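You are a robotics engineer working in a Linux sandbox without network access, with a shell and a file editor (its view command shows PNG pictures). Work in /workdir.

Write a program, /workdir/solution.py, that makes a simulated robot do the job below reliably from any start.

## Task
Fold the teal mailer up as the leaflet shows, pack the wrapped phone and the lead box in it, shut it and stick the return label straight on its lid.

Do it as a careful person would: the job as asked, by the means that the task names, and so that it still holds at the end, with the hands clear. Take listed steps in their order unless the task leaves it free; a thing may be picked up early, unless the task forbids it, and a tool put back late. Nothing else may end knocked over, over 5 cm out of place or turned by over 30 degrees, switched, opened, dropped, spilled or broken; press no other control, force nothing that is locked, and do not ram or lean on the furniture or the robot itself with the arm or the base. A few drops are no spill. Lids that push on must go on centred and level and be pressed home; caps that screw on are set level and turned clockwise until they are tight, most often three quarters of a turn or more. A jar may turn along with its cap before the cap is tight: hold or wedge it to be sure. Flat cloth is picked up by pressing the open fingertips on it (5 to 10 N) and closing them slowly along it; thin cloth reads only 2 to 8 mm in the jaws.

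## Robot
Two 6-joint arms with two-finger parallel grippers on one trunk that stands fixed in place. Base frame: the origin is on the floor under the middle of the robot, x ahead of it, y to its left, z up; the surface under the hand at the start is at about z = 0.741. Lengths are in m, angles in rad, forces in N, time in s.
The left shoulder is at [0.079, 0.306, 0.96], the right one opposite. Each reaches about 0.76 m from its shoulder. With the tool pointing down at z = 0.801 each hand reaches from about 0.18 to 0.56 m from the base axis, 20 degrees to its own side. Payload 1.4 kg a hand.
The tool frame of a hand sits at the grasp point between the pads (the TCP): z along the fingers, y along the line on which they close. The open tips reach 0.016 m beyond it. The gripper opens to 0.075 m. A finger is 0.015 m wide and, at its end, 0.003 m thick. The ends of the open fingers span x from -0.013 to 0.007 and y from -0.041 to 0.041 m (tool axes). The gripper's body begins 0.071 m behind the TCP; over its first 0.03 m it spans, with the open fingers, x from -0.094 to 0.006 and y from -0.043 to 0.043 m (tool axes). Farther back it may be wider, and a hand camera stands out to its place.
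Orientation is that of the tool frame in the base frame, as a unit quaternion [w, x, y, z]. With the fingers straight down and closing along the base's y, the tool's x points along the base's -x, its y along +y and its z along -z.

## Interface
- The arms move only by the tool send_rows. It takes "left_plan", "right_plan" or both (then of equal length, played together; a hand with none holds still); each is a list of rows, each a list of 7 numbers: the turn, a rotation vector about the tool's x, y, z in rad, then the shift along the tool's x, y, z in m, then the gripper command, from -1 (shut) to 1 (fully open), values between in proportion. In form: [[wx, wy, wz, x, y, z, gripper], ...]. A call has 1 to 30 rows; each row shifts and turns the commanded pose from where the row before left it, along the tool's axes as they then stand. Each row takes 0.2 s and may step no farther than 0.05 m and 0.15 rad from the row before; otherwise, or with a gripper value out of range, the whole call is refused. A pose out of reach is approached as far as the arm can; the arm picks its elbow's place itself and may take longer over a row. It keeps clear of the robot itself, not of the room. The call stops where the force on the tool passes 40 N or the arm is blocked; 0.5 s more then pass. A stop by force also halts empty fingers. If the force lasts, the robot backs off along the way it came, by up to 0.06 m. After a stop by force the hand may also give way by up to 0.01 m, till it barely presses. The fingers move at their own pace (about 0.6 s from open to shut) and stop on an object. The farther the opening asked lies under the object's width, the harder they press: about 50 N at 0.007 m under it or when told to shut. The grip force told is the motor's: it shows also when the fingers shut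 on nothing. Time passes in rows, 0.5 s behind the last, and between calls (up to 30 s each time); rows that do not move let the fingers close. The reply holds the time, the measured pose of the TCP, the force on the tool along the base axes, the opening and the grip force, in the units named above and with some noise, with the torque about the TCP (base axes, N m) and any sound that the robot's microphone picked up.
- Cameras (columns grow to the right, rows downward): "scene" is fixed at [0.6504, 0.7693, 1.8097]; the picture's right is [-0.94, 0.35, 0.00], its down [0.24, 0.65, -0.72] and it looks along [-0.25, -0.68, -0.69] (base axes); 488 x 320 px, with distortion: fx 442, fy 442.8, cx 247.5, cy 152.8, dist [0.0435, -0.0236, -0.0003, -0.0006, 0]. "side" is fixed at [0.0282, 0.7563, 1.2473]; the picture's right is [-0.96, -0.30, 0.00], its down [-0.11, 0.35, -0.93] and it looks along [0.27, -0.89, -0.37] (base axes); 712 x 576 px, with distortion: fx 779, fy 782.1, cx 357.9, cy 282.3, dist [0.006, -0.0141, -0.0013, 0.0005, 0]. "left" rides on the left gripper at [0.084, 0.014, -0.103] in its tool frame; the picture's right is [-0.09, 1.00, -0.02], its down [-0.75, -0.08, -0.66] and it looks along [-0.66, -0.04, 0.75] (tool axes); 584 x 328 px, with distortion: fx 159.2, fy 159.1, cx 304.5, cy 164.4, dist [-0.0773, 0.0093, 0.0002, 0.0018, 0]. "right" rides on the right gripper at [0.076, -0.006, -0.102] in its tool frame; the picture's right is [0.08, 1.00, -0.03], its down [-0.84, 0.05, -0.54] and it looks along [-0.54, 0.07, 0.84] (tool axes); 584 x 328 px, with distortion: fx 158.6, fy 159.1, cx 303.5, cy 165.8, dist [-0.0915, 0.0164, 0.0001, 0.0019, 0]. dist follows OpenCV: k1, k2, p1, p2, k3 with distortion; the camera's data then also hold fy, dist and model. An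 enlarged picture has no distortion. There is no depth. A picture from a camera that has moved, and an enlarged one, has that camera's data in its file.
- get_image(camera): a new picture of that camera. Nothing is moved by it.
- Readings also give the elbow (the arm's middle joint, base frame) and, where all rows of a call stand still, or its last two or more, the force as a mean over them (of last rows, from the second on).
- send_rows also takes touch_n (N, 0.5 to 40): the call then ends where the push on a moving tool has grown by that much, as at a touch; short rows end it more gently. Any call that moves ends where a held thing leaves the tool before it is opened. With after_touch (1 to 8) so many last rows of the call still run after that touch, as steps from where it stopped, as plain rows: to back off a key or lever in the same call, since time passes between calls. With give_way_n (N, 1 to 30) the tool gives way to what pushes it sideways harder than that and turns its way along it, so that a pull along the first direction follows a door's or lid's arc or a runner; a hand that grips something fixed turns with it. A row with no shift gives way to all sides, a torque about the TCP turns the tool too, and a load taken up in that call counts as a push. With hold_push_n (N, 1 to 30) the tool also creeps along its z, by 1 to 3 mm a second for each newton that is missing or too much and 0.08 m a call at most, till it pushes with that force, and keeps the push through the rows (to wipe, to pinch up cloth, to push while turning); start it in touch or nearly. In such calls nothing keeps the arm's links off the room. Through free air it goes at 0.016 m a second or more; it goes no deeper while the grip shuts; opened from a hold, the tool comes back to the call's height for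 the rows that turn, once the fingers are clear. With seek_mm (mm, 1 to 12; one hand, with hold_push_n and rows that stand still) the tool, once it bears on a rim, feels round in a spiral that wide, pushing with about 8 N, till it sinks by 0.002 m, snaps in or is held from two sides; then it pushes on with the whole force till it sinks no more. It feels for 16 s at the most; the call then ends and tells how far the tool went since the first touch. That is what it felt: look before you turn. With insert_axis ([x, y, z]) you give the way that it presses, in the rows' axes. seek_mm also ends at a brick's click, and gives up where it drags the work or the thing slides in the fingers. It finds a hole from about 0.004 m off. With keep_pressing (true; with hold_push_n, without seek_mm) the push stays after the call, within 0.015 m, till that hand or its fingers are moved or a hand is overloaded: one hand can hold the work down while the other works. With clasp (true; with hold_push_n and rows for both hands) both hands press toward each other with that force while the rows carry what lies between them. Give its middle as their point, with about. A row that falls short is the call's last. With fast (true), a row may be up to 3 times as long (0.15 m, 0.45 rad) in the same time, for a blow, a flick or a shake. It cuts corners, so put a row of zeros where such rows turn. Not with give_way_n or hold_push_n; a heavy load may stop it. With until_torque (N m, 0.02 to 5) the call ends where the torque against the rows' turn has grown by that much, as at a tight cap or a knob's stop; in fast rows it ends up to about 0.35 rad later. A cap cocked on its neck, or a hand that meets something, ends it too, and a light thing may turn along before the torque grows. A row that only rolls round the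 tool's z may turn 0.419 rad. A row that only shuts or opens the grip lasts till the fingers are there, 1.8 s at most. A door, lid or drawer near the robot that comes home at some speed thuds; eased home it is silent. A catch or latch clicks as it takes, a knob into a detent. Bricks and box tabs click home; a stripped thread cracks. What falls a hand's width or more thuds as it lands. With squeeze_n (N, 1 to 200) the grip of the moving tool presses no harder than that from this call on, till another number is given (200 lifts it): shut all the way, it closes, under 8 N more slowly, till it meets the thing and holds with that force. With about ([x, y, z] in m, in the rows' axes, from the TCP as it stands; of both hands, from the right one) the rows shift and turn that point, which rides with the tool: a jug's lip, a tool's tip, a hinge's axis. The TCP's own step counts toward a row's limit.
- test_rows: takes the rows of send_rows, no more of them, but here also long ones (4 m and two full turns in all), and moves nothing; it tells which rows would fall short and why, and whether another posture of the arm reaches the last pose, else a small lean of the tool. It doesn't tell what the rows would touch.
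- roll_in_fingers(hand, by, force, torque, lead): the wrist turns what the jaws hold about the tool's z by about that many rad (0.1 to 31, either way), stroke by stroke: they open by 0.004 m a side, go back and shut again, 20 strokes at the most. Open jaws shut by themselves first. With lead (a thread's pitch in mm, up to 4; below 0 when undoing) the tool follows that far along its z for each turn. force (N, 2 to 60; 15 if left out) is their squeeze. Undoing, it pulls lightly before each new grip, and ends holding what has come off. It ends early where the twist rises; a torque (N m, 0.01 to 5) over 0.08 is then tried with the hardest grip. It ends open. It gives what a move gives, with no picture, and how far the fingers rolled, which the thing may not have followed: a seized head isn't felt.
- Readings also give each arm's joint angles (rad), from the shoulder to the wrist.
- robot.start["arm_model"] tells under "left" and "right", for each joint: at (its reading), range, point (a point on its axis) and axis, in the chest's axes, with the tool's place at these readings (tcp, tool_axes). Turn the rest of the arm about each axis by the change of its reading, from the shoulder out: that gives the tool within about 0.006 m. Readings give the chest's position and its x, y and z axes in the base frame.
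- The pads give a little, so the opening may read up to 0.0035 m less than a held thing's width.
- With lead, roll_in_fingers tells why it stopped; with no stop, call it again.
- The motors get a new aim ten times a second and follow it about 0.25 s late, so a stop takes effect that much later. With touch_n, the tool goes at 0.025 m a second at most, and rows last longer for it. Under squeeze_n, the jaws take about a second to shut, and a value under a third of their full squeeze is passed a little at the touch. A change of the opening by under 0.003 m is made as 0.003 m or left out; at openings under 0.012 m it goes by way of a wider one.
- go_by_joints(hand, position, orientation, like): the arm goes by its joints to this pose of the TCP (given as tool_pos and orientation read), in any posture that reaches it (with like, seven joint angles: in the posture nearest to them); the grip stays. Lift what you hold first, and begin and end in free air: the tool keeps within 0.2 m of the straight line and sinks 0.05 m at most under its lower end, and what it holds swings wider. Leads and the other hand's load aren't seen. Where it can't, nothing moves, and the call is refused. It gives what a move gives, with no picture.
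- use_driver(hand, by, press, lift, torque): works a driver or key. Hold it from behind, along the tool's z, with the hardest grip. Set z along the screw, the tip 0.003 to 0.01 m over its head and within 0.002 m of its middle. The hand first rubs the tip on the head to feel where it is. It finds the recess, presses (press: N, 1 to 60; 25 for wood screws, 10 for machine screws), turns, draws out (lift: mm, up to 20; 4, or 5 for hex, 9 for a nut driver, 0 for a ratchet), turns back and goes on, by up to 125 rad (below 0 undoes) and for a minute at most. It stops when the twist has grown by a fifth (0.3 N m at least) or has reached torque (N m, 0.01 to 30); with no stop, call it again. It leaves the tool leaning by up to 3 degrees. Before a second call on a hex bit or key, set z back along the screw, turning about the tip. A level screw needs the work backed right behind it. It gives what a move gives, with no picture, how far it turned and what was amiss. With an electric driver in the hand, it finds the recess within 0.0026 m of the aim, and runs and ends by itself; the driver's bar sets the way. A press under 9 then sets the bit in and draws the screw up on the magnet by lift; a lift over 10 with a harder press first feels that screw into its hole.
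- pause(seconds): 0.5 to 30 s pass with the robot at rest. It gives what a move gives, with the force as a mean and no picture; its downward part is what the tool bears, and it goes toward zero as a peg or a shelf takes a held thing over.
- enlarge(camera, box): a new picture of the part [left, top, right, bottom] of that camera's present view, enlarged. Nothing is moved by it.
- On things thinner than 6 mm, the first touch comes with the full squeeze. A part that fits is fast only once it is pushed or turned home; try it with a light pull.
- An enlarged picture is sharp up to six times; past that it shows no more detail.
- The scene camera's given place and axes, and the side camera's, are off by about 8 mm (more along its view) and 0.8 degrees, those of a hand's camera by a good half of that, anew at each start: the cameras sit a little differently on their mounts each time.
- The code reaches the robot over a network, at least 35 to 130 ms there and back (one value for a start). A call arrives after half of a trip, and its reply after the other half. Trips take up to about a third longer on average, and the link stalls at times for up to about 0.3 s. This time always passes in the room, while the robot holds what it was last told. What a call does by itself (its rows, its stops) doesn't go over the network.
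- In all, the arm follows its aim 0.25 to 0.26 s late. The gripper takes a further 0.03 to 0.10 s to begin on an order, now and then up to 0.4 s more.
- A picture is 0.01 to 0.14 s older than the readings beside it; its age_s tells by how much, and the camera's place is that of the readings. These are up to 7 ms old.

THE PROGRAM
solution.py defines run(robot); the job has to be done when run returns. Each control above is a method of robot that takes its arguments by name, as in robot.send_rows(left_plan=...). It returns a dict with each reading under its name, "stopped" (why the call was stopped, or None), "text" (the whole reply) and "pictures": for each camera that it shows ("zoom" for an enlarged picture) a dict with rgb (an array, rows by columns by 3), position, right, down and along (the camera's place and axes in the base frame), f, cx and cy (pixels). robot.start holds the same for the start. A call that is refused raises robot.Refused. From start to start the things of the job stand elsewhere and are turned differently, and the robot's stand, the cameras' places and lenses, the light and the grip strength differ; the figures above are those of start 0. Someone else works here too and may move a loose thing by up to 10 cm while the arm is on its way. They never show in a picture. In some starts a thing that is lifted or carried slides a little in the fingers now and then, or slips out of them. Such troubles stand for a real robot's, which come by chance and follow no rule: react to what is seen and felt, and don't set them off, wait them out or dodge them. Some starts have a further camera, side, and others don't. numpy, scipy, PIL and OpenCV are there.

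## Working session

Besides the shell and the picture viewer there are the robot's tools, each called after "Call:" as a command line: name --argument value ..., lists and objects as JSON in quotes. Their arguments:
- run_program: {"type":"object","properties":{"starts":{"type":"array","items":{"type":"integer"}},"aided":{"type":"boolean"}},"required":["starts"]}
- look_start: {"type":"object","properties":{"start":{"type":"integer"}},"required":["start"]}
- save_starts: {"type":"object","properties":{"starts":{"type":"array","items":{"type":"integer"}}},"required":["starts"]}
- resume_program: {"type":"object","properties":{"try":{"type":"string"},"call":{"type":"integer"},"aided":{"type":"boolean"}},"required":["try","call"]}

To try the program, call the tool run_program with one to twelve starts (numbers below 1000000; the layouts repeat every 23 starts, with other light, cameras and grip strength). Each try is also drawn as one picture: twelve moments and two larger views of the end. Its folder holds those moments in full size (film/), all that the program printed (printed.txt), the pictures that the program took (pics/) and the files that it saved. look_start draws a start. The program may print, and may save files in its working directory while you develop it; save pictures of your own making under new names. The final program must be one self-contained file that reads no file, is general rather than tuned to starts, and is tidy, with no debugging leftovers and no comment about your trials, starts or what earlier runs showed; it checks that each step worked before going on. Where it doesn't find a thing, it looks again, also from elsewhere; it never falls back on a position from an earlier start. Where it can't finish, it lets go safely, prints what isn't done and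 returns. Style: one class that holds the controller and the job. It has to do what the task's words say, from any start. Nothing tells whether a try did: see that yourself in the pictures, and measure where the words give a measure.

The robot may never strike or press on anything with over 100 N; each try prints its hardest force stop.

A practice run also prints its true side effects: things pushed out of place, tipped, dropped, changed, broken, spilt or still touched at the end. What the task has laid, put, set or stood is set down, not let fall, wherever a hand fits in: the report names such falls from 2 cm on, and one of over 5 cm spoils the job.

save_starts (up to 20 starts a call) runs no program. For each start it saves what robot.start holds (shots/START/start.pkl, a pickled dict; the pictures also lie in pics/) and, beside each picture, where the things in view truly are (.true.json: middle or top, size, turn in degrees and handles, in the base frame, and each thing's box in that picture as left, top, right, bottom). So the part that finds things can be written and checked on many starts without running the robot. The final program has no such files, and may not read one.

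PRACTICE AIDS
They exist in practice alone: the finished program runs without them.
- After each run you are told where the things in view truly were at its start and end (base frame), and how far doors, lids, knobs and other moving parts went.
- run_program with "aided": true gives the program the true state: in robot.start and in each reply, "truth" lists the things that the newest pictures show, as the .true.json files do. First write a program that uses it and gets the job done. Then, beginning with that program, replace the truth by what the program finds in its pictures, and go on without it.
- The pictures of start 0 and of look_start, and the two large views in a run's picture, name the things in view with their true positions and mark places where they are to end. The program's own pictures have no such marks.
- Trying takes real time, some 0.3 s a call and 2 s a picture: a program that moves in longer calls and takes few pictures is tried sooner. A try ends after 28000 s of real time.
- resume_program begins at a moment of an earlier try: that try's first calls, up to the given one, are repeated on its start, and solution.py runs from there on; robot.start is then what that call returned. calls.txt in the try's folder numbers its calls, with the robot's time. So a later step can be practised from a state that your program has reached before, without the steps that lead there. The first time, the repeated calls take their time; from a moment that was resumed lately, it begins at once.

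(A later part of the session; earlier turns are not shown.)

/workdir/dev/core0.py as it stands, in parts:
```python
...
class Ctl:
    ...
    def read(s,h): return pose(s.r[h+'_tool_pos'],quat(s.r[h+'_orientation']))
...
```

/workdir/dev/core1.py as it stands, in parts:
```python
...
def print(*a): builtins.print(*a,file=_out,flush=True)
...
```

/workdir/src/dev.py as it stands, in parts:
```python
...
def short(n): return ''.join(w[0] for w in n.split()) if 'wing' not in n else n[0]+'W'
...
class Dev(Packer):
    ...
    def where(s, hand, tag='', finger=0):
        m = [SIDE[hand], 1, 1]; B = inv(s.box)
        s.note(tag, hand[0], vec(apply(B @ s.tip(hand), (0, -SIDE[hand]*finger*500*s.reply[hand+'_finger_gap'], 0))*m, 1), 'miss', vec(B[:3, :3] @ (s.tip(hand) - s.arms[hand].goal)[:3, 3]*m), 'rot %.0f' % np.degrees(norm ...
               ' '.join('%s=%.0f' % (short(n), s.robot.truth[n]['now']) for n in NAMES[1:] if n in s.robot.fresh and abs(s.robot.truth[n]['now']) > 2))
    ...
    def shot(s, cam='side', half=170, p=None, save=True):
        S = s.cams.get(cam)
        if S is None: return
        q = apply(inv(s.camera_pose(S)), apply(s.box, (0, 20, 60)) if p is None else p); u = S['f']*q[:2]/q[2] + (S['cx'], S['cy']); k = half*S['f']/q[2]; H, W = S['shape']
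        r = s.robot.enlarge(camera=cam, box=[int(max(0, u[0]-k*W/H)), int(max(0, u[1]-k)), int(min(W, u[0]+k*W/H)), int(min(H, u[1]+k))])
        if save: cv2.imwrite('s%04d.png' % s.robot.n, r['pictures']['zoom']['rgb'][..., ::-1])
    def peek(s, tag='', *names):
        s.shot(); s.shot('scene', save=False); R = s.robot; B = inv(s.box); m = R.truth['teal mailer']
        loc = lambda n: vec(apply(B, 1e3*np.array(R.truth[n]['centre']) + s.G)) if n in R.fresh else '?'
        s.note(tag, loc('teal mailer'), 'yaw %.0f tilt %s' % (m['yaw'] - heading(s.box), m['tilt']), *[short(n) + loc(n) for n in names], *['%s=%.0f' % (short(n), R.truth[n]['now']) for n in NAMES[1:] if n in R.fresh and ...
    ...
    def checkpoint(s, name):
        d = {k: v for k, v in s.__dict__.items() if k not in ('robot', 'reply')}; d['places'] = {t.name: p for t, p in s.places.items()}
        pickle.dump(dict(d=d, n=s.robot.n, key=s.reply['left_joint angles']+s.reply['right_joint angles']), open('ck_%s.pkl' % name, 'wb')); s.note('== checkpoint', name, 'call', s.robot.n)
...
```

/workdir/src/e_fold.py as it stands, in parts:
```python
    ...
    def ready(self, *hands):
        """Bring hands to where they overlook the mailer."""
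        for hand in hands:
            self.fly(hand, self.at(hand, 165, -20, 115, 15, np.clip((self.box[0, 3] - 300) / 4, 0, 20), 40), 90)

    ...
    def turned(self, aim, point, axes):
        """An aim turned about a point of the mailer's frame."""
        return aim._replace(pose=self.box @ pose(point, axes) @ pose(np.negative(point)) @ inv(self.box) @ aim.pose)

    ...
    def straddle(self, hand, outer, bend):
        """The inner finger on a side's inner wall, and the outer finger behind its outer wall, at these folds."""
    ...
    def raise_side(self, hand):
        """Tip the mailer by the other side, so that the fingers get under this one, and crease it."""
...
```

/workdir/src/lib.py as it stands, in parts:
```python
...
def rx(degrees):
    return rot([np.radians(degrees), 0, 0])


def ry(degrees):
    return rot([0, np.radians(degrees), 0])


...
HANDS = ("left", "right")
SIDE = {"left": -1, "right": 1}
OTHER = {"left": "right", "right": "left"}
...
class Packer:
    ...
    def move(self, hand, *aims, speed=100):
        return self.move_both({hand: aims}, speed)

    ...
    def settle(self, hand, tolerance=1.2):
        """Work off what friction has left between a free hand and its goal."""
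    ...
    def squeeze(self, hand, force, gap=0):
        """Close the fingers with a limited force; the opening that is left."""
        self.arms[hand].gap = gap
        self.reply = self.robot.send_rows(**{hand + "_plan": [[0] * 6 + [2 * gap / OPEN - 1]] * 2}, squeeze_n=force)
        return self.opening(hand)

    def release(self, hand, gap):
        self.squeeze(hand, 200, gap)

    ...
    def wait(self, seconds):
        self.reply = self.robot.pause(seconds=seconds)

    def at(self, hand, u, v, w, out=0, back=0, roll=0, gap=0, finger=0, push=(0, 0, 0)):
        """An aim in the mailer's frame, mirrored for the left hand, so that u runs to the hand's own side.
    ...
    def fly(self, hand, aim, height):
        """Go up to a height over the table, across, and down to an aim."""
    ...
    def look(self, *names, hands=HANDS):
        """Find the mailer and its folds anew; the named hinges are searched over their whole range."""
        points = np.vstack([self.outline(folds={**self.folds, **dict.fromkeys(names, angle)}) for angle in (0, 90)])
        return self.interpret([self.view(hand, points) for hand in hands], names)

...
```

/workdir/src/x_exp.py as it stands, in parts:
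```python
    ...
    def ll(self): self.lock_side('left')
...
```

```bash
cd /workdir/src; cat e_fold.py; cat x_exp.py; cat dev.py
```

```text
    # ------------------------------------------------------------ folding

    def ready(self, *hands):
        """Bring hands to where they overlook the mailer."""
        for hand in hands:
            self.fly(hand, self.at(hand, 165, -20, 115, 15, np.clip((self.box[0, 3] - 300) / 4, 0, 20), 40), 90)

    def drag(self, goal):
        """Slide the blank to a pose with a hand on each outer wall."""
        for _ in range(3):
            if norm((goal - self.box)[:2, 3]) < 10 and abs(wrap(heading(goal) - heading(self.box))) < 3.5:
                return
            shift, spots = goal @ inv(self.box), {}
            for hand in HANDS:
                options = [self.at(hand, 122, -10, 1, 10, back, roll).pose for roll in (90, 60) for back in (0, 10, 20, 30)]
                spots[hand] = min(options, key=lambda spot: round(
                    sum(self.shortfall(hand, raised(frame, 50)) for frame in (spot, shift @ spot))))
                self.fly(hand, Aim(raised(spots[hand], 20), 0), 90)
            self.move_both({hand: [spots[hand], Aim(spots[hand], 0, (0, 0, -3))] for hand in HANDS}, 40)
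            ends = {hand: shift @ self.tip(hand) for hand in HANDS}
            aims = {hand: shift @ spots[hand] for hand in HANDS}
            for _ in range(3):
                self.move_both({hand: [Aim(aims[hand], 0, (0, 0, -3))] for hand in HANDS}, 40)
                aims = {hand: pose((ends[hand] - self.tip(hand))[:3, 3].clip(-15, 15) * (0.8, 0.8, 0)) @ aims[hand]
                        for hand in HANDS}
            self.move_both({hand: [shift @ spots[hand], raised(shift @ spots[hand], 90)] for hand in HANDS})
            self.box = goal
            self.look()

    def hold(self, hand, u, v, out, back, roll, force, height=80):
        """Press the card onto the table with shut fingers, leaning back farther if the reach asks for it."""
        while back < 45 and self.box[0, 3] + v > 420 and self.shortfall(hand, self.at(hand, u, v, 40, out, back, roll).pose) > 1:
            back += 4
        spot = self.at(hand, u, v, 2, out, back, roll).pose
        self.fly(hand, Aim(raised(spot, 20), 0), height)
        self.move(hand, spot, Aim(spot, 0, (0, 0, -force)), speed=40)

    def let_go(self, hand):
        spot = self.arms[hand].goal
        self.move(hand, spot, raised(spot, 20), speed=60)

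    def bite(self, hand, name, along, tilt, angle=34, push=6):
        """Turn a flat flap up by its edge, which sticks to a pad that was seated on the table; the angle reached."""
        outward = self.box[:3, :2] @ PANELS[name].outward
        hinge, radius = abs(PANELS[name].hinge[0]), np.ptp(PANELS[name].outline, axis=0)[0]

        def pad(turn, beyond, above=0, force=0, press=0):
            reach, height = hinge + radius * cos(turn) + beyond, radius * sin(turn) + 6 * sin(tilt) + above
            return self.at(hand, reach, along, height, 8 - 0.4 * turn, tilt, 0, 20, 1, (-force, 0, -press))

        while tilt < 35 and self.shortfall(hand, pad(angle, -15).pose) > 0.5:
            tilt += 3
        self.fly(hand, pad(0, 6, 10), 70)
        self.settle(hand)
        self.move(hand, pad(0, 6, -1.5), pad(0, -3, -1.5), *[pad(0, -3, -1.5, force, 1) for force in (2, 4, 6)], speed=18)
        for force in (8, 10, 12):
            self.where(hand, 'touch', 1)
            if outward @ (self.tip(hand) - pad(0, 0).pose)[:3, 3] > 0:
                self.move(hand, pad(0, -3, -1.5, force, 1))
            else:
                break
        self.move(hand, pad(0, -3, -1.5, 5, 4), pad(0, -3, -1.5, 5, 18), pad(0, -3, -1.5, push, 18))
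        self.move(hand, pad(0, -3, 0, push))
        seat, turn, reached = self.tip(hand)[2, 3], 0, 0
        log=[]
        while turn < angle + 10 and reached < angle - 3:
            turn += np.clip((angle - reached) / 3, 2, 8)
            self.move(hand, pad(turn, -3, 0, push), speed=15)
            rise = np.degrees(np.arcsin(np.clip((self.tip(hand)[2, 3] - seat) / (radius - 4), 0, 1)))
            log.append('%.0f:%.0f %.0f'%(turn,rise,norm((self.tip(hand) - pad(rise, -3).pose)[:2, 3])))
            if norm((self.tip(hand) - pad(rise, -3).pose)[:2, 3]) > 12:
                break
            reached = rise
        self.shot(half=30, p=self.tip(hand)[:3, 3], save=False);self.note(tilt,*log,self.ang(name))
        self.move(hand, pad(turn, -3, 0, push / 2), pad(turn, 0), pad(turn / 2, 14, 8), speed=40)
        return reached

    def lift_flap(self, hand, name, along, tilt, holder):
        """Give a flat flap enough of a fold for a finger to get under it."""
        for _ in range(3):
            self.hold(OTHER[hand], *holder, 16)
            reached = self.bite(hand, name, along, tilt)
            self.let_go(OTHER[hand])
            self.ready(*HANDS)
            self.folds[name] = 0.4 * reached
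            self.look()
            if reached > 25:
                return
        raise Unfinished(f"the {name} could not be lifted")

    def overlap(self, touch, name, angle):
        """How far shut fingers would sink into a panel's outer face, were it folded by an angle, and that way."""
        index = NAMES.index(name)
        frame = self.box @ panel_frames({**self.folds, name: angle})[index]
        points = apply(inv(frame), self.bulk(Aim(touch, 0))[:2 * len(FINGER)])
        return CARD + points[panel_at(points) == index, 2].max(initial=-99), frame[:3, 2]

    def against(self, hand, name, angle, spot, lean):
        """An aim that lays the shut fingers on a panel's outer face, were it folded by an angle."""
        frame = self.box @ panel_frames({**self.folds, name: angle})[NAMES.index(name)]
        touch = pose(apply(frame, (SIDE[hand] * spot[0], spot[1], 0)), self.at(hand, 0, 0, 0, *lean).pose[:3, :3])
        depth, inward = self.overlap(touch, name, angle)
        touch = pose(-depth * inward) @ touch
        return Aim(raised(touch, max(0, self.box[2, 3] + 6 - touch[2, 3])), 0)

    def crease(self, hand, name, finger, start, turn):
        """Fold a panel well over and hold it there, so that it springs back only to about square."""
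        self.move(hand, *[finger(angle) for angle in np.linspace(start, turn, 8)], speed=50)
        aim = turn
        for _ in range(4):
            angles = np.arange(turn + 5, turn - 40, -1)
            felt = next((angle for angle in angles if self.overlap(self.tip(hand), name, angle)[0] > 0), turn - 40)
            self.shot(save=False);self.note(name, 'aim', aim, 'felt', felt, 'true', self.ang(name))
            if felt > turn - 2 or aim > turn + 28:
                break
            aim += min(1.3 * (turn - felt), 14)
            self.move(hand, finger(aim), speed=50)
        self.wait(3)
        self.shot(save=False);self.where(hand, 'over %.0f' % turn)

    def sweep(self, hand, path):
        """Slide the shut fingers under a lifted flap and on along a path."""
        u, v, w, *lean = path[0]
        self.fly(hand, self.at(hand, u + 2, v, w + 7, *lean), 30)
        self.settle(hand)
        self.move(hand, *[self.at(hand, *point) for point in path], speed=40)

    def raise_back_wall(self):
        hand = "left"
        self.lift_flap(hand, "left lid wing", 174, 0, (60, 175, 20, 15, 0))
        self.hold("right", -20, -42, 25, 10, 90, 12)
        self.sweep(hand, [(143, 172, 4.5, 58, 20), (120, 172, 4.5, 60, 20), (70, 168, 9, 62, 20), (66, 163, 18, 66, 18),
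                          (64, 148, 42, 68, 12), (62, 119, 60, 66, 4), (62, 86, 63, 60, -2), (62, 63, 58, 55, -5),
                          (62, 34, 45, 55, -5), (62, 63, 52, 55, -5), (66, 100, 30, 60, 5), (165, 100, 50, 55, 12)])
        self.let_go("right")
        self.ready(*HANDS)
        self.folds["back wall"] = 55
        self.look("back wall")
        self.shot()

    def crease_back_wall(self):
        hand = "left"

        def finger(angle):
            return self.against(hand, "back wall", angle, (68, 101), (60, -5, 0))

        start = self.folds["back wall"] - 12
        self.hold("right", -25, -15, 5, 55, 90, 10, 50)
        self.move(hand, self.at(hand, 175, 60, 80, 40), self.at(hand, 165, 100, 45, 58, 8), finger(start))
        self.crease(hand, "back wall", finger, start, 144)
        self.move(hand, *[finger(angle) for angle in range(140, 50, -20)], self.at(hand, 165, 90, 70, 55), speed=60)
        self.let_go("right")
        self.ready(*HANDS)
        self.folds["back wall"] = 83
        self.look("back wall")

    def turned(self, aim, point, axes):
        """An aim turned about a point of the mailer's frame."""
        return aim._replace(pose=self.box @ pose(point, axes) @ pose(np.negative(point)) @ inv(self.box) @ aim.pose)

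    def raise_front_wall(self):
        """Tip the mailer by the lid's right wing, so that the left fingers get under the front wall."""
        hand, tilt = "left", self.folds["back wall"] - 87

        def wing(u, w, gap, forward=tilt):
            return self.turned(self.at("right", u, 56, w, 45, 0, 90, gap), (0, 56, 0), rx(forward))

        def edge(angle, gap=0, radius=32):
            return self.turned(self.at(hand, 62, -56, radius, 10, 0, 90, gap), (0, -56, 0), rx(90 - angle))

        def finger(angle):
            return self.against(hand, "front wall", angle, (68, -np.interp(angle, (45, 90), (106, 100))), (42, 20, 90))

        upright = wing(114, 126, 0, 6)
        self.move("right", wing(160, 150, 60), wing(114, 126, 60), wing(114, 126, 13))
        self.squeeze("right", 15)
        self.move("right", upright, self.turned(upright, (138, 0, 0), ry(12)), speed=40)
        self.fly(hand, self.at(hand, 62, -140, 22, 5, 30, 90, 60, -1), 90)
        self.move(hand, self.at(hand, 62, -92, 22, 5, 43, 90, 60, -1), speed=50)
        self.move_both({"right": [upright], hand: [self.at(hand, 62, -88, 23, 5, 43, 90, 30, -1)]}, speed=40)
        self.move(hand, self.at(hand, 62, -88, 21, 5, 43, 90, 13, -1), speed=20)
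        self.squeeze(hand, 25)
        self.move_both({"right": [wing(114, 126, 0)], hand: [edge(47)]}, speed=50)
        self.release("right", 60)
        self.move("right", wing(165, 150, 60), speed=70)
        self.move(hand, *[edge(angle) for angle in (65, 85, 105)], speed=50)
        self.move(hand, *[edge(angle) for angle in (85, 65)], speed=50)
        self.release(hand, 30)
        self.move(hand, edge(65, 30, 80), self.at(hand, 90, -120, 90, 30, 20, 90))
        self.ready(*HANDS)
        self.folds["front wall"] = 50
        self.look("front wall")
        self.hold("right", 0, 22, 42, 10, 90, 12, 100)
        start = self.folds["front wall"] - 12
        self.move(hand, self.at(hand, 90, -125, 90, 42, 20, 90), self.at(hand, 68, -125, 35, 42, 20, 90), finger(start))
        self.crease(hand, "front wall", finger, start, 144)
        self.move(hand, *[finger(angle) for angle in range(140, 50, -20)], speed=60)
        self.let_go("right")
        self.ready(*HANDS)
        self.folds["front wall"] = 85
        self.look("front wall", "left front ear", "right front ear")
        self.shot()

    def fold_ear(self, hand, end, turn=132):
        """Sweep an ear inward, low down and with the very fingertips, so that its wall stays up."""
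        name, sign = f"{hand} {end} ear", 1 if end == "back" else -1
        # Along the ear's turn: its angle, the finger's place on the flat blank, and its lean out and back.
        course = np.transpose({"back": [(-15, 129, 82, 50, 26), (50, 129, 70, 50, 26), (90, 129, 68, 48, 28), (140, 129, 67, 30, 38)],
                               "front": [(-15, 131, 72, 48, 24), (50, 130, 68, 52, 20), (90, 129, 68, 53, 16), (140, 129, 67, 52, 15)]}[end])

        def finger(angle):
            u, v, out, back = (np.interp(angle, course[0], values) for values in course[1:])
            return self.against(hand, name, angle, (u, sign * v), (out, back, 0))

        def beside(aim, outward, upward):
            return Aim(pose(self.box[:3, :3] @ (outward * SIDE[hand], 0, upward)) @ aim.pose, 0)

        start = self.folds[name] - 15
        self.move(hand, beside(finger(start), 35, 40), finger(start))
        self.crease(hand, name, finger, start, turn)
        self.move(hand, *[finger(angle) for angle in np.linspace(turn, 60, 5)[1:]], speed=60)
        self.move(hand, beside(finger(60), 45, 40))
        self.folds[name] = 0.57 * turn

    def fold_ears(self, hand):
        self.hold(OTHER[hand], 125, -5, 38, 10, 90, 8)
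        self.look()
        for end in ("back", "front"):
            self.fold_ear(hand, end)
        self.let_go(OTHER[hand])
        self.ready(*HANDS)
        self.look(f"{hand} back ear", f"{hand} front ear")

    def straddle(self, hand, outer, bend):
        """The inner finger on a side's inner wall, and the outer finger behind its outer wall, at these folds."""
        out = np.interp(outer + bend, (90, 135, 180, 265), (48, 40, 28, 0))
        u = 91 + 58 * cos(outer) + 40 * cos(outer + bend) - 6 * sin(bend / 2) ** 2
        w = 58 * sin(outer) + 40 * sin(outer + bend) + 3 * sin(bend)
        upto = min(outer, 90)
        gap = min((95 + 58 * cos(upto) - u) / cos(out), ((95 - u) * sin(upto) + w * cos(upto)) / sin(upto + out))
        return self.at(hand, u, -8, w, out, min(30, 12 + (outer + bend) / 7), 0, np.clip(gap, 14 * (bend > 20), OPEN), -1)

    def raise_side(self, hand):
        """Tip the mailer by the other side, so that the fingers get under this one, and crease it."""
        other = OTHER[hand]

        def clamp(tip=0, gap=0, press=0):
            aim = self.at(other, 88.5 + gap / 10, -14, 22, 0, 22, 0, gap, push=(0, 0, -press))
            return self.turned(aim, (SIDE[other] * 91, 0, 0), ry(SIDE[other] * tip))

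        self.fly(other, clamp(gap=50), 85)
        self.move(other, clamp(gap=13), speed=60)
        self.squeeze(other, 25)
        self.where(other, 'clamp')
        self.move(other, clamp(17), speed=40)
        self.fly(hand, self.at(hand, 222, -8, 30, 35, 15, 0), 110)
        self.move(hand, self.at(hand, 186, -8, 18, 45, 15, 0), speed=50)
        self.move(other, clamp(), clamp(-4), speed=40)
        self.peek('under')
        self.move(hand, *[self.straddle(hand, outer, 14) for outer in (25, 40, 55, 70, 82)], speed=35)
        self.move(other, self.turned(clamp(-2, press=4), (0, -56, 0), rx(self.folds["front wall"] - 90)), speed=30)
        path = [(95, 15), (96, 35), (96, 55), (94, 75), (90, 85)]
        self.move(hand, *[self.straddle(hand, *folds) for folds in path], speed=35)
        self.peek('bent')
        path = [(85, 65), (70, 50), (55, 35), (42, 25)]
        self.move(hand, *[self.straddle(hand, *folds) for folds in path], speed=70)
        self.move(other, self.arms[other].goal)
        self.release(other, 30)
        self.fly(other, self.at(other, 100, -40, 100, 10, 30, 0, 30), 90)
        self.ready(*HANDS)
        self.folds.update({f"{hand} outer wall": 51, f"{hand} wall top": 23, f"{hand} inner wall": 23})
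        self.look()

    def press_ear(self, hand):
        """Hold the mailer down and its back wall upright, with the flat of a finger on a back ear."""
        name = f"{hand} back ear"
        wall, ear = self.folds["back wall"], self.folds[name]

        def finger(share, above=0, press=0):
            folds = {"back wall": wall + share * (93 - wall), name: ear + share * max(0, 85 - ear)}
            u, v, w = apply(panel_frames(folds)[NAMES.index(name)], (SIDE[hand] * 115, 110.5, 0))
            aim = self.at(hand, abs(u), v, w + above, 60, 24, 0, push=(0, 0, -press))
            return aim._replace(pose=aim.pose @ pose((6, SIDE[hand] * 5, 24)))

        self.fly(hand, finger(0, 12), 80)
        self.move(hand, finger(0, -4), finger(0.5, -5), finger(1, -4), finger(1, 0, 6), speed=20)

    def lock_side(self, hand):
        """Roll a side over its ears and home, while the other hand keeps the walls upright by their ears."""
        other = OTHER[hand]
        parts = [f"{hand} {part}" for part in ("outer wall", "wall top", "inner wall", "front ear", "back ear")]
        self.press_ear(other)
        self.peek('upright');self.where(other, 'upright')
        start = np.array([self.folds[parts[0]], self.folds[parts[1]] + self.folds[parts[2]]])
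        self.fly(hand, self.straddle(hand, *start - 12), 115)
        self.move(hand, *[self.straddle(hand, *folds) for folds in np.linspace(start, (92, max(80, start[1] + 10)), 5)], speed=35)
        self.shot(half=110);self.where(hand, 'up', -1)
        for bend in (112, 135, 155, 172):
            self.move(hand, self.straddle(hand, 90, bend), speed=35)
            self.shot(half=110);self.where(hand, str(bend), -1)
        self.squeeze(hand, 30)
        self.wait(1);self.peek('pinch');self.where(hand, 'pinch', 1)
        self.release(hand, 50)
        self.fly(hand, self.at(hand, 100, -40, 100, 10, 30, 0, 60), 90)
        self.let_go(other)
        self.ready(*HANDS)
        self.folds.update(dict.fromkeys(parts + ["front wall", "back wall"], 88))
        self.peek('end')
        self.look()

    def c1(self):
        self.report()
        self.x0=self.box[0,3]
        self.work=pose((np.clip(350,self.x0-55,max(self.x0+10,285)),20,self.box[2,3]),rz(-90))
        self.clear_away()

    def d1(self):
        self.drag(self.work)

    def d2(self):
        self.work[0,3]=max(425,getattr(self,'x0',0)-10)
        self.work[1,3]=70
        self.drag(self.work)

    def el(self): self.fold_ears('left')
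    def er(self): self.fold_ears('right')
    def sl(self): self.raise_side('left')
    def sr(self): self.raise_side('right')
    def fix(self): self.release('left', 0)
    def ll(self): self.lock_side('left')
    def lr(self): self.lock_side('right')


# ================================================================ development harness
import pickle, base64, zlib, time, sys, traceback
np.set_printoptions(suppress=True, linewidth=220, precision=1)
OUT = open('out.txt', 'w')
def vec(a, d=0): return '(' + ','.join('%.*f' % (d, x) for x in a) + ')'
def short(n): return ''.join(w[0] for w in n.split()) if 'wing' not in n else n[0]+'W'
STRICT = True
class Spy:
    def __init__(s, robot): s.r = robot; s.n = 0; s.truth = {}; s.fresh = set(); s.take(robot.start); s.t = robot.start['time_s']
    def take(s, r, moved=True):
        if moved: s.fresh = set()
        for t in r.get('truth', []):
            n = t['name'].replace('teal mailer ', ''); s.truth[n] = t; s.fresh.add(n)
    def __getattr__(s, k):
        f = getattr(s.r, k)
        if k in ('start', 'Refused'): return f
        def g(**kw):
            r = f(**kw); s.n += 1; s.take(r, k not in ('enlarge', 'get_image', 'test_rows')); s.t = r.get('time_s', s.t)
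            if k in ('send_rows', 'go_by_joints', 'pause'):
                extra = [l for l in r['text'].split('\n') if not l.startswith(('left_', 'right_', 'chest', 'time_s')) and ('joints allow' not in l or 'reach' in l or 'lean' in l) and not l.startswith('stops so far')]
                if extra: print('  !! call', s.n, 't%.0f' % s.t, [a for a in kw if 'plan' in a], 'STOP' if r['stopped'] else '', ' '.join(extra)[:330], file=OUT, flush=True)
                if r['stopped'] and STRICT: raise RuntimeError('force stop')
            return r
        return g
class Dev(Packer):
    saved = []
    def note(s, *a): print('[%d t%.0f c%.0f]' % (s.robot.n, s.robot.t, time.process_time()), *a, file=OUT, flush=True)
    def true_box(s):
        m = s.robot.truth['teal mailer']; return pose(1e3*np.array(m['centre']), rz(m['yaw']))
    def report(s, tag=''):
        R = s.robot
        f = ' '.join('%s=%.0f%s' % (short(n), s.folds[n], '(%.0f)' % R.truth[n]['now'] if n in R.fresh else '') for n in NAMES[1:] if abs(s.folds[n]) > 2 or n in R.fresh and abs(R.truth[n]['now']) > 2)
        e = ''
        if 'teal mailer' in R.fresh:
            if not hasattr(s, 'G'): s.G = s.box[:3, 3] - s.true_box()[:3, 3]; s.note('gauge', s.G)
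            e = 'err %s %.1f tilt %s' % ((s.box[:2, 3] - s.G[:2] - s.true_box()[:2, 3]).round(), heading(s.box) - heading(s.true_box()), R.truth['teal mailer']['tilt'])
        s.note(tag, s.box[:2, 3].round(), '%.1f' % heading(s.box), e, f)
    def interpret(s, views, ranges):
        before = dict(box=s.box, folds=dict(s.folds), ranges=ranges, n=s.robot.n, views=[(v.pose, v.f, v.centre, cv2.imencode('.png', v.rgb.round().astype(np.uint8))[1]) for v in views], truth={n: s.robot.truth[n] for n in s.robot.fresh})
        r = Packer.interpret(s, views, ranges)
        pickle.dump(dict(before, after=(s.box, s.folds)), open('look%04d.pkl' % s.robot.n, 'wb'))
        s.report('look %d %.2f' % (r.count, r.share))
        if STRICT and (r.share < .3 or any(abs(s.folds[n] - s.ang(n)) > 25 for n in NAMES[1:])): raise RuntimeError('lost')
        return r
    def view(s, hand, points=None):
        v = Packer.view(s, hand, points)
        if KEEP: pickle.dump(dict(view=(v.pose, v.f, v.centre, cv2.imencode('.png', v.rgb.round().astype(np.uint8))[1]), box=s.box, folds=s.folds, truth=s.robot.truth), open('view%04d.pkl' % s.robot.n, 'wb'))
        return v
    def move_both(s, paths, speed=100):
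        r = Packer.move_both(s, paths, speed)
        for h in paths:
            a = s.arms[h]
            print(SIDE[h], norm(a.push), *a.joints.round(4), *s.read_joints(h), *a.sense.round(2), *s.error_terms(h, a.joints, a.sense)[1].round(2), file=open('lag.txt', 'a'))
        return r
    def where(s, hand, tag='', finger=0):
        m = [SIDE[hand], 1, 1]; B = inv(s.box)
        s.note(tag, hand[0], vec(apply(B @ s.tip(hand), (0, -SIDE[hand]*finger*500*s.reply[hand+'_finger_gap'], 0))*m, 1), 'miss', vec(B[:3, :3] @ (s.tip(hand) - s.arms[hand].goal)[:3, 3]*m), 'rot %.0f' % np.degrees(norm(untwist(inv(s.tip(hand)) @ s.arms[hand].goal)[3:])), 'F', vec(B[:3, :3] @ s.reply[hand+'_ft_force']*m), 'gap %.1f' % (1e3*s.reply[hand+'_finger_gap']),
               ' '.join('%s=%.0f' % (short(n), s.robot.truth[n]['now']) for n in NAMES[1:] if n in s.robot.fresh and abs(s.robot.truth[n]['now']) > 2))
    def pad(s, hand, finger=1): return apply(inv(s.box) @ s.tip(hand), (0, -SIDE[hand]*finger*500*s.reply[hand+'_finger_gap'], 0))*[SIDE[hand], 1, 1]
    def ang(s, n): return s.robot.truth[n]['now'] if n in s.robot.fresh else np.nan
    def things(s):
        s.note('things', *['%s %s %.0f err %s %.0f%s' % (t.name[:4], vec(p[:2, 3]), heading(p), vec(p[:2, 3] - s.G[:2] - 1e3*np.array(s.robot.truth[t.name]['centre'][:2])), wrap(heading(p) - s.robot.truth[t.name]['yaw'], 90), '' if t.name in s.robot.fresh else '?') for t, p in s.places.items() if t.name in s.robot.truth])
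    def shot(s, cam='side', half=170, p=None, save=True):
        S = s.cams.get(cam)
        if S is None: return
        q = apply(inv(s.camera_pose(S)), apply(s.box, (0, 20, 60)) if p is None else p); u = S['f']*q[:2]/q[2] + (S['cx'], S['cy']); k = half*S['f']/q[2]; H, W = S['shape']
        r = s.robot.enlarge(camera=cam, box=[int(max(0, u[0]-k*W/H)), int(max(0, u[1]-k)), int(min(W, u[0]+k*W/H)), int(min(H, u[1]+k))])
        if save: cv2.imwrite('s%04d.png' % s.robot.n, r['pictures']['zoom']['rgb'][..., ::-1])
    def peek(s, tag='', *names):
        s.shot(); s.shot('scene', save=False); R = s.robot; B = inv(s.box); m = R.truth['teal mailer']
        loc = lambda n: vec(apply(B, 1e3*np.array(R.truth[n]['centre']) + s.G)) if n in R.fresh else '?'
        s.note(tag, loc('teal mailer'), 'yaw %.0f tilt %s' % (m['yaw'] - heading(s.box), m['tilt']), *[short(n) + loc(n) for n in names], *['%s=%.0f' % (short(n), R.truth[n]['now']) for n in NAMES[1:] if n in R.fresh and abs(R.truth[n]['now']) > 2])
    def snap(s, hand, points=None):
        v = s.view(hand, points); cv2.imwrite('s%04d.png' % s.robot.n, np.uint8(v.rgb[::-1, ::-1, ::-1]))
    def checkpoint(s, name):
        d = {k: v for k, v in s.__dict__.items() if k not in ('robot', 'reply')}; d['places'] = {t.name: p for t, p in s.places.items()}
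        pickle.dump(dict(d=d, n=s.robot.n, key=s.reply['left_joint angles']+s.reply['right_joint angles']), open('ck_%s.pkl' % name, 'wb')); s.note('== checkpoint', name, 'call', s.robot.n)
def run(robot):
    spy = Spy(robot); stages = STAGES
    if RESUME:
        key = np.array(robot.start['left_joint angles']+robot.start['right_joint angles'])
        ck = min(pickle.loads(zlib.decompress(base64.b64decode(RESUME))), key=lambda c: abs(key-c['key']).max())
        job = Dev.__new__(Dev); job.__dict__.update(ck['d']); job.robot = spy; job.reply = robot.start; spy.n = ck['n']
        for a in job.arms.values(): a.astray = getattr(a, 'astray', False)
        job.places = {t: ck['d']['places'][t.name] for t in (PHONE, LEAD_BOX, LABEL) if t.name in ck['d'].get('places', {})}
    else:
        job = Dev(spy); job.cams = {k: dict({a: b for a, b in v.items() if a != 'rgb'}, shape=v['rgb'].shape[:2]) for k, v in robot.start['pictures'].items()}
    try:
        for name in stages:
            getattr(job, name)(); job.wait(0.5); job.checkpoint(name)
    except Exception:
        job.note('FAILED', repr(sys.exc_info()[1]), [(f.name, f.lineno) for f in traceback.extract_tb(sys.exc_info()[2])][1:])

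        job.wait(0.5)
        for n in NAMES[1:]: job.folds[n] = spy.truth[n]['now'] if n in spy.truth else job.folds[n]
        job.checkpoint('fail')
```

View /workdir/view/a.png

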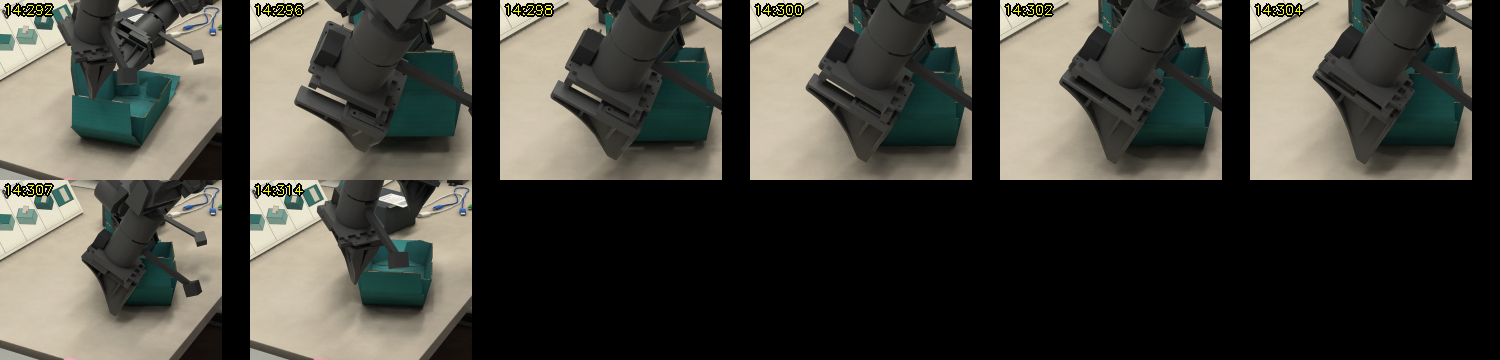

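```bash
cd /workdir/src; cat off.py; cat ../dev/L | head -40; cat build.py
```

```text
import pickle,glob,sys,numpy as np,cv2
sys.path.insert(0,'/workdir/src')
from lib import *
np.set_printoptions(suppress=True, linewidth=220, precision=1)
def job(run,name):
    f=sorted(glob.glob(f'/workdir/runs/{run}*/ck_{name}.pkl'))[0]
    j=Packer.__new__(Packer);j.__dict__.update(pickle.load(open(f,'rb'))['d']);j.note=print;return j
def mkview(t):
    rgb=cv2.imdecode(t[3],1).astype(np.float32);return View(t[0],t[1],t[2],rgb,rgb@np.float32([-1.25,.5,.5]))
G=np.array(list(product(np.arange(-208,210,6.),np.arange(-112,280,6.),[0])));G=np.vstack([G[panel_at(G)<255],EDGES.place-0.6*EDGES.outward]);GP=panel_at(G);G,GP=G[GP<255],GP[GP<255]
def skin(j,folds=None):
    f=(j.box@panel_frames(folds or j.folds))[GP];return np.einsum('nij,nj->ni',f[:,:3,:3],G)+f[:,:3,3]
def sbox(p,lo,hi):
    b=abs(p-np.add(lo,hi)/2)-np.subtract(hi,lo)/2;return norm(np.maximum(b,0),axis=1)+np.minimum(b.max(1),0)
def sdf(T,gap,pts):
    p=apply(inv(T),pts);d=-p[:,2];Z=[0,14,28,47,61,70,86]
    e=np.interp(d,Z,[-6,-18,-30,-47,-70,-98,-98]);t=np.minimum(np.interp(d,Z,[2.3,4.5,6.7,14,20,24,24]),max(43-gap/2,12));y=abs(p[:,1])-gap/2
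    b=np.c_[np.maximum(p[:,0]-6,(e-p[:,0])*.72),np.maximum(-y if gap>1 else -9,(y-t)*.97),np.maximum(-d,d-86)]
    cyl=np.c_[norm(p[:,:2]-(-44,0),axis=1)-32,abs(d-160)-55]
    S=lambda b:norm(np.maximum(b,0),axis=1)+np.minimum(b.max(1),0)
    return dict(fin=S(b),body=np.minimum(sbox(p,(-98,-43,-108),(6,43,-86)),S(cyl)),cam=np.minimum(sbox(p,(70,-25,-150),(103,25,-112)),sbox(p,(-20,-6,-140),(75,6,-125))))
def short(n): return ''.join(w[0] for w in n.split()) if 'wing' not in n else n[0]+'W'
def cmd(j,h,a,s=1):
    q=j.solve(h,a.pose);return j.chain(h,q+s*np.array(a.push)@j.jacobian(h,q)[:3]/STIFFNESS)
def apart(j,h,a,b,modes=((0,0),(1,1))):
    R=[]
    for s,t in modes:
        A,B=cmd(j,h,a,s),cmd(j,OTHER[h],b,t)
        seg=lambda P:np.vstack([np.linspace(a,b,12) for a,b in zip(P[2:],P[3:])])
        R.append((min(d.min() for d in sdf(B[0],b.gap,j.bulk(Aim(A[0],a.gap))).values()),norm(seg(A[1])[:,None]-seg(B[1]),axis=2).min()))
    return np.min(R,axis=0)
def rate(j,hand,aim,folds=None,lim=8):
    """short text of what is tight at an aim"""
    out=[];gap=aim.gap or 0
    s=j.shortfall(hand,aim.pose,aim.push)
    if s>.6: out.append('REACH%.0f'%s)
    B=j.bulk(Aim(aim.pose,gap));h=B[2*len(FINGER):,2].min()-j.box[2,3]
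    if h<32: out.append('table%.0f'%h)
    for k,d in sdf(aim.pose,gap,skin(j,folds)).items():
        for i,n in enumerate(NAMES):
            m=d[GP==i].min()
            if m<(lim if k!='fin' else lim/2): out.append('%s/%s%.0f'%(k[0],short(n),m))
    o=j.arms[OTHER[hand]];m,k=apart(j,hand,Aim(aim.pose,gap,aim.push),Aim(o.goal,o.gap,o.push))
    if m<25: out.append('OTHER%.0f'%m)
    if k<100: out.append('ARMS%.0f'%k)
    return ' '.join(out)
class Dry(Packer):
    def read_joints(s,h): return s.arms[h].joints
    def send(s,p): return True
    def wait(s,t): pass
    def squeeze(s,h,f,gap=0):
        s.arms[h].gap=gap;return 1.8
    def shot(s,*a,**k): pass
    def where(s,*a,**k): pass
    snap=report=things=peek=where
    def ang(s,n): return 0
    def opening(s,h): return s.arms[h].gap
    def look(s,*names,**k):
        for n in names: s.folds[n]=88
    def settle(s,*a): pass
    def against(s,hand,name,angle,*a,**k):
        r=Packer.against(s,hand,name,angle,*a,**k);i0=NAMES.index(name);p=apply(inv(s.box@panel_frames({**s.folds,name:angle})[i0]),s.bulk(r)[:2*len(FINGER)]);p=p[panel_at(p)==i0];s.touch[r.pose.tobytes()]=abs(p[p[:,2].argmax(),:2]).round();s.memo[r.pose.tobytes()]={name:angle};return r
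    def track(s,hand,aim,count):
        m=s.memo.get(aim.pose.tobytes(),{})
        r=rate(s,hand,Aim(aim.pose,s.arms[hand].gap if aim.gap is None else aim.gap),{**s.folds,**m},s.lim)
        if r and r!=s.last: print(' ',hand[0],(apply(inv(s.box),aim.pose[:3,3])*(SIDE[hand],1,1)).round().astype(int),*[round(x) for x in m.values()],r,s.touch.get(aim.pose.tobytes(),''))
        s.last=r
        try: return Packer.track(s,hand,aim,count)
        except Unfinished: s.arms[hand].goal=aim.pose;s.arms[hand].joints=s.solve(hand,aim.pose);print('  UNREACHABLE');return []
def dry(run,name,X=400,Y=0,yaw=-90,**folds):
    j=job(run,name);j.__class__=Dry;j.memo={};j.touch={};j.lim=8;j.note=lambda *a:0;j.last='';j.box=pose((X,Y,j.box[2,3]),rz(yaw))
    for n in NAMES: j.folds[n]=folds.get(short(n),0)
    for h,a in j.arms.items(): a.goal=j.rest_pose(h);a.joints=j.solve(h,a.goal);a.push=np.zeros(3);a.astray=False
    return j
#!/usr/bin/env python3
# L [nlines] [cols] [width] [run prefix]: out.txt of the last run(s) and a montage of its s*.png
import sys,glob,os,cv2,numpy as np
a=sys.argv[1:]+[None]*4;n=int(a[0] or 60);cols=int(a[1] or 4);w=int(a[2] or 330)
pre=a[3] or os.path.basename(sorted(glob.glob('/workdir/runs/*'))[-1]).split('_')[0]+'_'
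fs=[]
for d in sorted(glob.glob(f'/workdir/runs/{pre}*')):
    print('#',os.path.basename(d))
    if os.path.exists(d+'/out.txt') and n: print(''.join(l[:250].rstrip()+'\n' for l in open(d+'/out.txt').readlines()[-n:]),end='')
    fs+=sorted(glob.glob(d+'/s[0-9]*.png'))
if fs:
    h=int(w*.72);M=np.zeros(((len(fs)+cols-1)//cols*h,min(cols,len(fs))*w,3),np.uint8)
    for k,f in enumerate(fs):
        i=cv2.imread(f);s=min(w/i.shape[1],h/i.shape[0]);i=cv2.resize(i,(int(i.shape[1]*s),int(i.shape[0]*s)),interpolation=cv2.INTER_AREA)
        for c,t in (((0,0,0),3),((0,255,255),1)): cv2.putText(i,f.split('start')[1].split('/')[0]+':'+f[-8:-4].lstrip('0'),(3,14),0,.45,c,t)
        M[k//cols*h:k//cols*h+i.shape[0],k%cols*w:k%cols*w+i.shape[1]]=i
    cv2.imwrite('/workdir/view/a.png',M[:1500])
#!/usr/bin/env python3
# build.py stage1,stage2 [resume: runprefix(es) checkpointname] ; env KEEP=1 saves all views
import sys,glob,os,pickle,zlib,base64
os.chdir('/workdir/src')
src=''.join(open(f).read() for f in sorted(glob.glob('[a-z]_*.py')))
res=''
if len(sys.argv)>2:
    cks=[]
    for p in sys.argv[2].split(','):
        for f in sorted(glob.glob(f'/workdir/runs/{p}*/ck_{sys.argv[3]}.pkl')):
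            cks.append(pickle.load(open(f,'rb')));print(f.split('/')[3],'call',cks[-1]['n'])
    res=base64.b64encode(zlib.compress(pickle.dumps(cks))).decode()
open('/workdir/solution.py','w').write(src+open('dev.py').read()+f"STAGES={sys.argv[1].split(',')!r}\nKEEP={os.environ.get('KEEP','')!r}\nRESUME={res!r}\n")
open('/workdir/src/lib.py','w').write(src)
compile(open('/workdir/solution.py').read(),'solution.py','exec')
```

```bash
cd /workdir/src; python3 - <<'E'
s=open('e_fold.py').read()
i=s.index("    def raise_side(self, hand):")
open('../dev/old_side.py','w').write(s[i:])
s=s[:i]+'''    def fold_side(self, hand):
        """Roll a side over its ears and home, while the other hand holds the mailer by the far back ear."""
        other = OTHER[hand]
        parts = [f"{hand} {part}" for part in ("outer wall", "wall top", "inner wall", "front ear", "back ear")]

        def clamp(tip=0, gap=0, press=0, wall=self.folds["back wall"]):
            aim = self.at(other, 88.5 + gap / 10, 27, 26, 0, 45, 0, gap, push=(0, 0, -press))
            aim = self.turned(aim, (0, 56, 0), rx(wall - 90))
            return self.turned(aim, (SIDE[other] * 91, 0, 0), ry(SIDE[other] * tip))

        self.fly(other, clamp(gap=50), 85)
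        self.settle(other)
        self.move(other, clamp(gap=13), speed=60)
        self.squeeze(other, 25)
        self.wait(0.5);self.peek('clamp');self.where(other, 'clamp')
        self.move(other, clamp(17), speed=40)
        self.fly(hand, self.at(hand, 222, -8, 30, 35, 15, 0), 110)
        self.move(hand, self.at(hand, 186, -8, 18, 45, 15, 0), speed=50)
        self.move(other, clamp(), clamp(-4), speed=40)
        self.peek('under')
        self.move(hand, *[self.straddle(hand, outer, 14) for outer in (25, 40, 55, 70, 80)], speed=35)
        self.peek('up')
        self.move(other, clamp(-2, press=4, wall=92), speed=30)
        self.peek('wall');self.where(other, 'wall')
        self.move(hand, *[self.straddle(hand, 92, bend) for bend in (15, 35, 55, 75, 90)], speed=35)
        self.wait(0.5);self.peek('bent');self.checkpoint('bent')
        for bend in (112, 135, 155, 172):
            self.move(hand, self.straddle(hand, 90, bend), speed=35)
            self.shot(half=110);self.where(hand, str(bend), -1)
        self.squeeze(hand, 30)
        self.wait(1);self.peek('pinch');self.where(hand, 'pinch', 1)
        self.release(hand, 50)
        self.fly(hand, self.at(hand, 100, -40, 100, 10, 30, 0, 60), 90)
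        self.peek('off')
        self.move(other, self.arms[other].goal)
        self.release(other, 30)
        self.fly(other, self.at(other, 100, -40, 100, 10, 30, 0, 30), 90)
        self.ready(*HANDS)
        self.folds.update(dict.fromkeys(parts + ["front wall", "back wall"], 88))
        self.peek('end')
        self.look()
'''
open('e_fold.py','w').write(s)
x=open('x_exp.py').read()
x=x.replace("self.raise_side","self.fold_side")
x=x[:x.index("    def ll(self)")]
open('x_exp.py','w').write(x)
E
./build.py sl 053 er; cd ..; dev/T <<'E'
j=job('053','er');print({short(k):round(v) for k,v in j.folds.items() if abs(v)>2}, j.box[:3,3])
j=dry('053','er',429,70,-88,bw=76,fw=80,lfe=75,lbe=75,rfe=75,rbe=75)
j.checkpoint=lambda *a:0
j.fold_side('left')
E
```

```text
053_start14 call 266
{'fw': 71, 'bw': 75, 'lfe': 82, 'lbe': 74, 'lW': 18, 'rfe': 84, 'rbe': 79} [433.2  66.3 734.6]
  r [90 34 32] f/rbe-2 
  r [98 34 32] f/rbe-3 
  r [88 34 32] f/rbe2 
  r [88 26 25] table25 
  l [75 -8 67] f/lfe3 
  l [71 -8 55] f/lfe-1 
  l [72 -8 37] f/lfe-2 
  l [82 -8 21] f/lfe-3 
  l [87 -8 19] f/lfe-4 
  r [88 26 25] table25 
```

Call:
resume_program --try "053_start14" --call 266 --aided true

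```text
start 14: the program ran to its end; ended at 488 s after 49 calls; force stops 0; side effects: none; picture: runs/058_start14/film.png
truly, at the start (base frame, m): teal mailer middle [0.36, -0.04, 0.737], turned -100.0 degrees; wrapped phone middle [0.601, 0.161, 0.744], turned -140.0 degrees; teal mailer inside top [0.364, -0.041, 0.738], turned -100.0 degrees; lead box middle [0.392, 0.243, 0.745], turned -154.0 degrees; return label middle [0.521, -0.296, 0.811], turned -110.0 degrees; teal mailer left front ear middle [0.297, 0.085, 0.737], turned to -0.0 degrees (shut 90.0, open 0.0); teal mailer right outer wall middle [0.339, -0.159, 0.737], turned to -0.0 degrees (shut 90.0, open 0.0); teal mailer right front ear middle [0.258, -0.137, 0.737], turned to -0.0 degrees (shut 90.0, open 0.0); teal mailer left wall top middle [0.386, 0.109, 0.737], turned to 0.0 degrees (shut 90.0, open 0.0); teal mailer right wall top middle [0.334, -0.189, 0.737], turned to 0.0 degrees (shut 90.0, open 0.0); teal mailer left outer wall middle [0.381, 0.078, 0.737], turned to -0.0 degrees (shut 90.0, open 0.0); teal mailer left inner wall middle [0.391, 0.139, 0.737], turned to 0.0 degrees (shut 90.0, open 0.0); teal mailer front wall middle [0.277, -0.026, 0.737], turned to 0.0 degrees (shut 90.0, open 0.0); teal mailer right inner wall middle [0.329, -0.22, 0.737], turned to 0.0 degrees (shut 90.0, open 0.0); teal mailer right back ear middle [0.423, -0.166, 0.737], turned to 0.0 degrees (shut 90.0, open 0.0); teal mailer back wall middle [0.444, -0.055, 0.737], turned to -0.0 degrees (shut 90.0, open 0.0)
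truly, at the end (base frame, m): teal mailer middle [0.495, 0.085, 0.737], turned -128.0 degrees; wrapped phone middle [0.397, 0.386, 0.744], turned -90.0 degrees; teal mailer inside top [0.498, 0.082, 0.738], turned -128.0 degrees; lead box middle [0.302, 0.378, 0.745], turned -90.0 degrees; return label middle [0.521, -0.296, 0.811], turned -110.0 degrees; teal mailer right lid wing middle [0.491, -0.045, 0.849], turned to -1.5 degrees (shut 90.0, open 0.0); teal mailer right inner wall middle [0.382, -0.058, 0.738], turned to 1.1 degrees (shut 90.0, open 0.0); teal mailer right wall top middle [0.401, -0.034, 0.737], turned to 1.0 degrees (shut 90.0, open 0.0); teal mailer right back ear middle [0.463, -0.019, 0.767], turned to 60.0 degrees (shut 90.0, open 0.0); teal mailer right outer wall middle [0.42, -0.009, 0.737], turned to 0.2 degrees (shut 90.0, open 0.0); teal mailer front wall middle [0.446, 0.123, 0.765], turned to 78.7 degrees (shut 90.0, open 0.0); teal mailer left front ear middle [0.524, 0.183, 0.768], turned to 74.9 degrees (shut 90.0, open 0.0); teal mailer right front ear middle [0.406, 0.034, 0.768], turned to 76.4 degrees (shut 90.0, open 0.0); teal mailer lid middle [0.555, 0.037, 0.848], turned to -1.2 degrees (shut 90.0, open 0.0); teal mailer left outer wall middle [0.569, 0.179, 0.737], turned to 0.0 degrees (shut 90.0, open 0.0); teal mailer left wall top middle [0.589, 0.203, 0.737], turned to 1.1 degrees (shut 90.0, open 0.0)
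truly, parts that move: teal mailer left front ear turns from 90 (shut) to 0 (open) degrees: -0 at the start, -0 to 75.1 on the way, 74.9 at the end; teal mailer right outer wall turns from 90 (shut) to 0 (open) degrees: -0 at the start, -0 to 4.6 on the way, 0.2 at the end; teal mailer right front ear turns from 90 (shut) to 0 (open) degrees: -0 at the start, -0 to 76.6 on the way, 76.4 at the end; teal mailer left wall top turns from 90 (shut) to 0 (open) degrees: 0 at the start, 0 to 1.1 on the way, 1.1 at the end; teal mailer right wall top turns from 90 (shut) to 0 (open) degrees: 0 at the start, 0 to 1 on the way, 1 at the end; teal mailer left outer wall turns from 90 (shut) to 0 (open) degrees: -0 at the start, -1.1 to 5.1 on the way, 0 at the end; teal mailer left inner wall turns from 90 (shut) to 0 (open) degrees: 0 at the start, 0 to 0.3 on the way, 0.3 at the end; teal mailer front wall turns from 90 (shut) to 0 (open) degrees: 0 at the start, 0 to 78.7 on the way, 78.7 at the end
```

```bash
cd /workdir; rm -f view/a.png; dev/L 90 6 250
```

```text
# 058_start14
[273 t444 c1] clamp (3,4,0) yaw 1 tilt 0 fw=79 bw=75 lfe=75 lW=20 rfe=76 rbe=90
[273 t444 c1] clamp r (89.4,36.0,34.8) miss (-0,1,2) rot 0 F (2,-3,1) gap 1.3 fw=79 bw=75 lfe=75 lW=20 rfe=76 rbe=90
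[279 t453 c1] under (-24,71,8) yaw -28 tilt 5 fw=79 bw=80 lfe=75 low=5 rfe=76 rbe=63
[282 t458 c1] up (-24,71,8) yaw -28 tilt 5 fw=79 bw=80 lfe=75 low=5 rfe=76 rbe=63
[285 t460 c1] wall (-19,66,0) yaw -35 tilt 0 fw=79 bw=92 lfe=75 lbe=75 rfe=76 rbe=54
[285 t460 c1] wall r (83.6,25.8,25.4) miss (-4,-0,0) rot 1 F (-2,4,2) gap 1.6 fw=79 bw=92 lfe=75 lbe=75 rfe=76 rbe=54
[289 t464 c1] bent (-19,66,0) yaw -35 tilt 0 fw=79 bw=92 lfe=75 lbe=75 rfe=76 rbe=54
[289 t464 c1] == checkpoint bent call 289
[291 t466 c1] 112 l (50.3,-7.3,46.6) miss (0,1,1) rot 1 F (1,-2,1) gap 48.1 fw=79 bw=92 lfe=75 lbe=75 rfe=76 rbe=54
[293 t467 c1] 135 l (58.5,-8.5,32.6) miss (1,-0,1) rot 1 F (2,-3,1) gap 38.2 fw=79 bw=92 lfe=75 rfe=76 rbe=54
[295 t469 c1] 155 l (69.5,-8.7,23.5) miss (1,-1,1) rot 0 F (1,-3,1) gap 27.0 fw=79 bw=92 lfe=75 rfe=76 rbe=54
[297 t470 c1] 172 l (80.0,-6.9,20.4) miss (0,1,2) rot 0 F (2,-2,1) gap 15.1 fw=79 bw=92 lfe=75 rfe=76 rbe=54
[301 t473 c1] pinch (-19,66,0) yaw -35 tilt 0 fw=79 bw=92 lfe=75 rfe=76 rbe=54
[301 t473 c1] pinch l (88.4,-7.6,19.4) miss (1,0,1) rot 1 F (2,-1,1) gap 0.0 fw=79 bw=92 lfe=75 rfe=76 rbe=54
[305 t477 c1] off (-19,66,0) yaw -35 tilt 0 fw=79 bw=92 lfe=75 rfe=76 rbe=54
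[312 t486 c1] end (-19,66,0) yaw -35 tilt 0 fw=79 lfe=75 rfe=76 rbe=60
[314 t486 c1] look 96 0.11 [437.  74.] -103.1 err [-63.  -8.] 24.9 tilt 0 fw=111(79) bw=81 lfe=88(75) lbe=91 lW=18 low=97(0) lwt=84(1) liw=79 rfe=70(76) rbe=75(60)
[314 t486 c1] FAILED RuntimeError('lost') [('sl', 1204), ('fold_side', 1186), ('look', 687), ('interpret', 1251)]
[315 t488 c1] == checkpoint fail call 315
```

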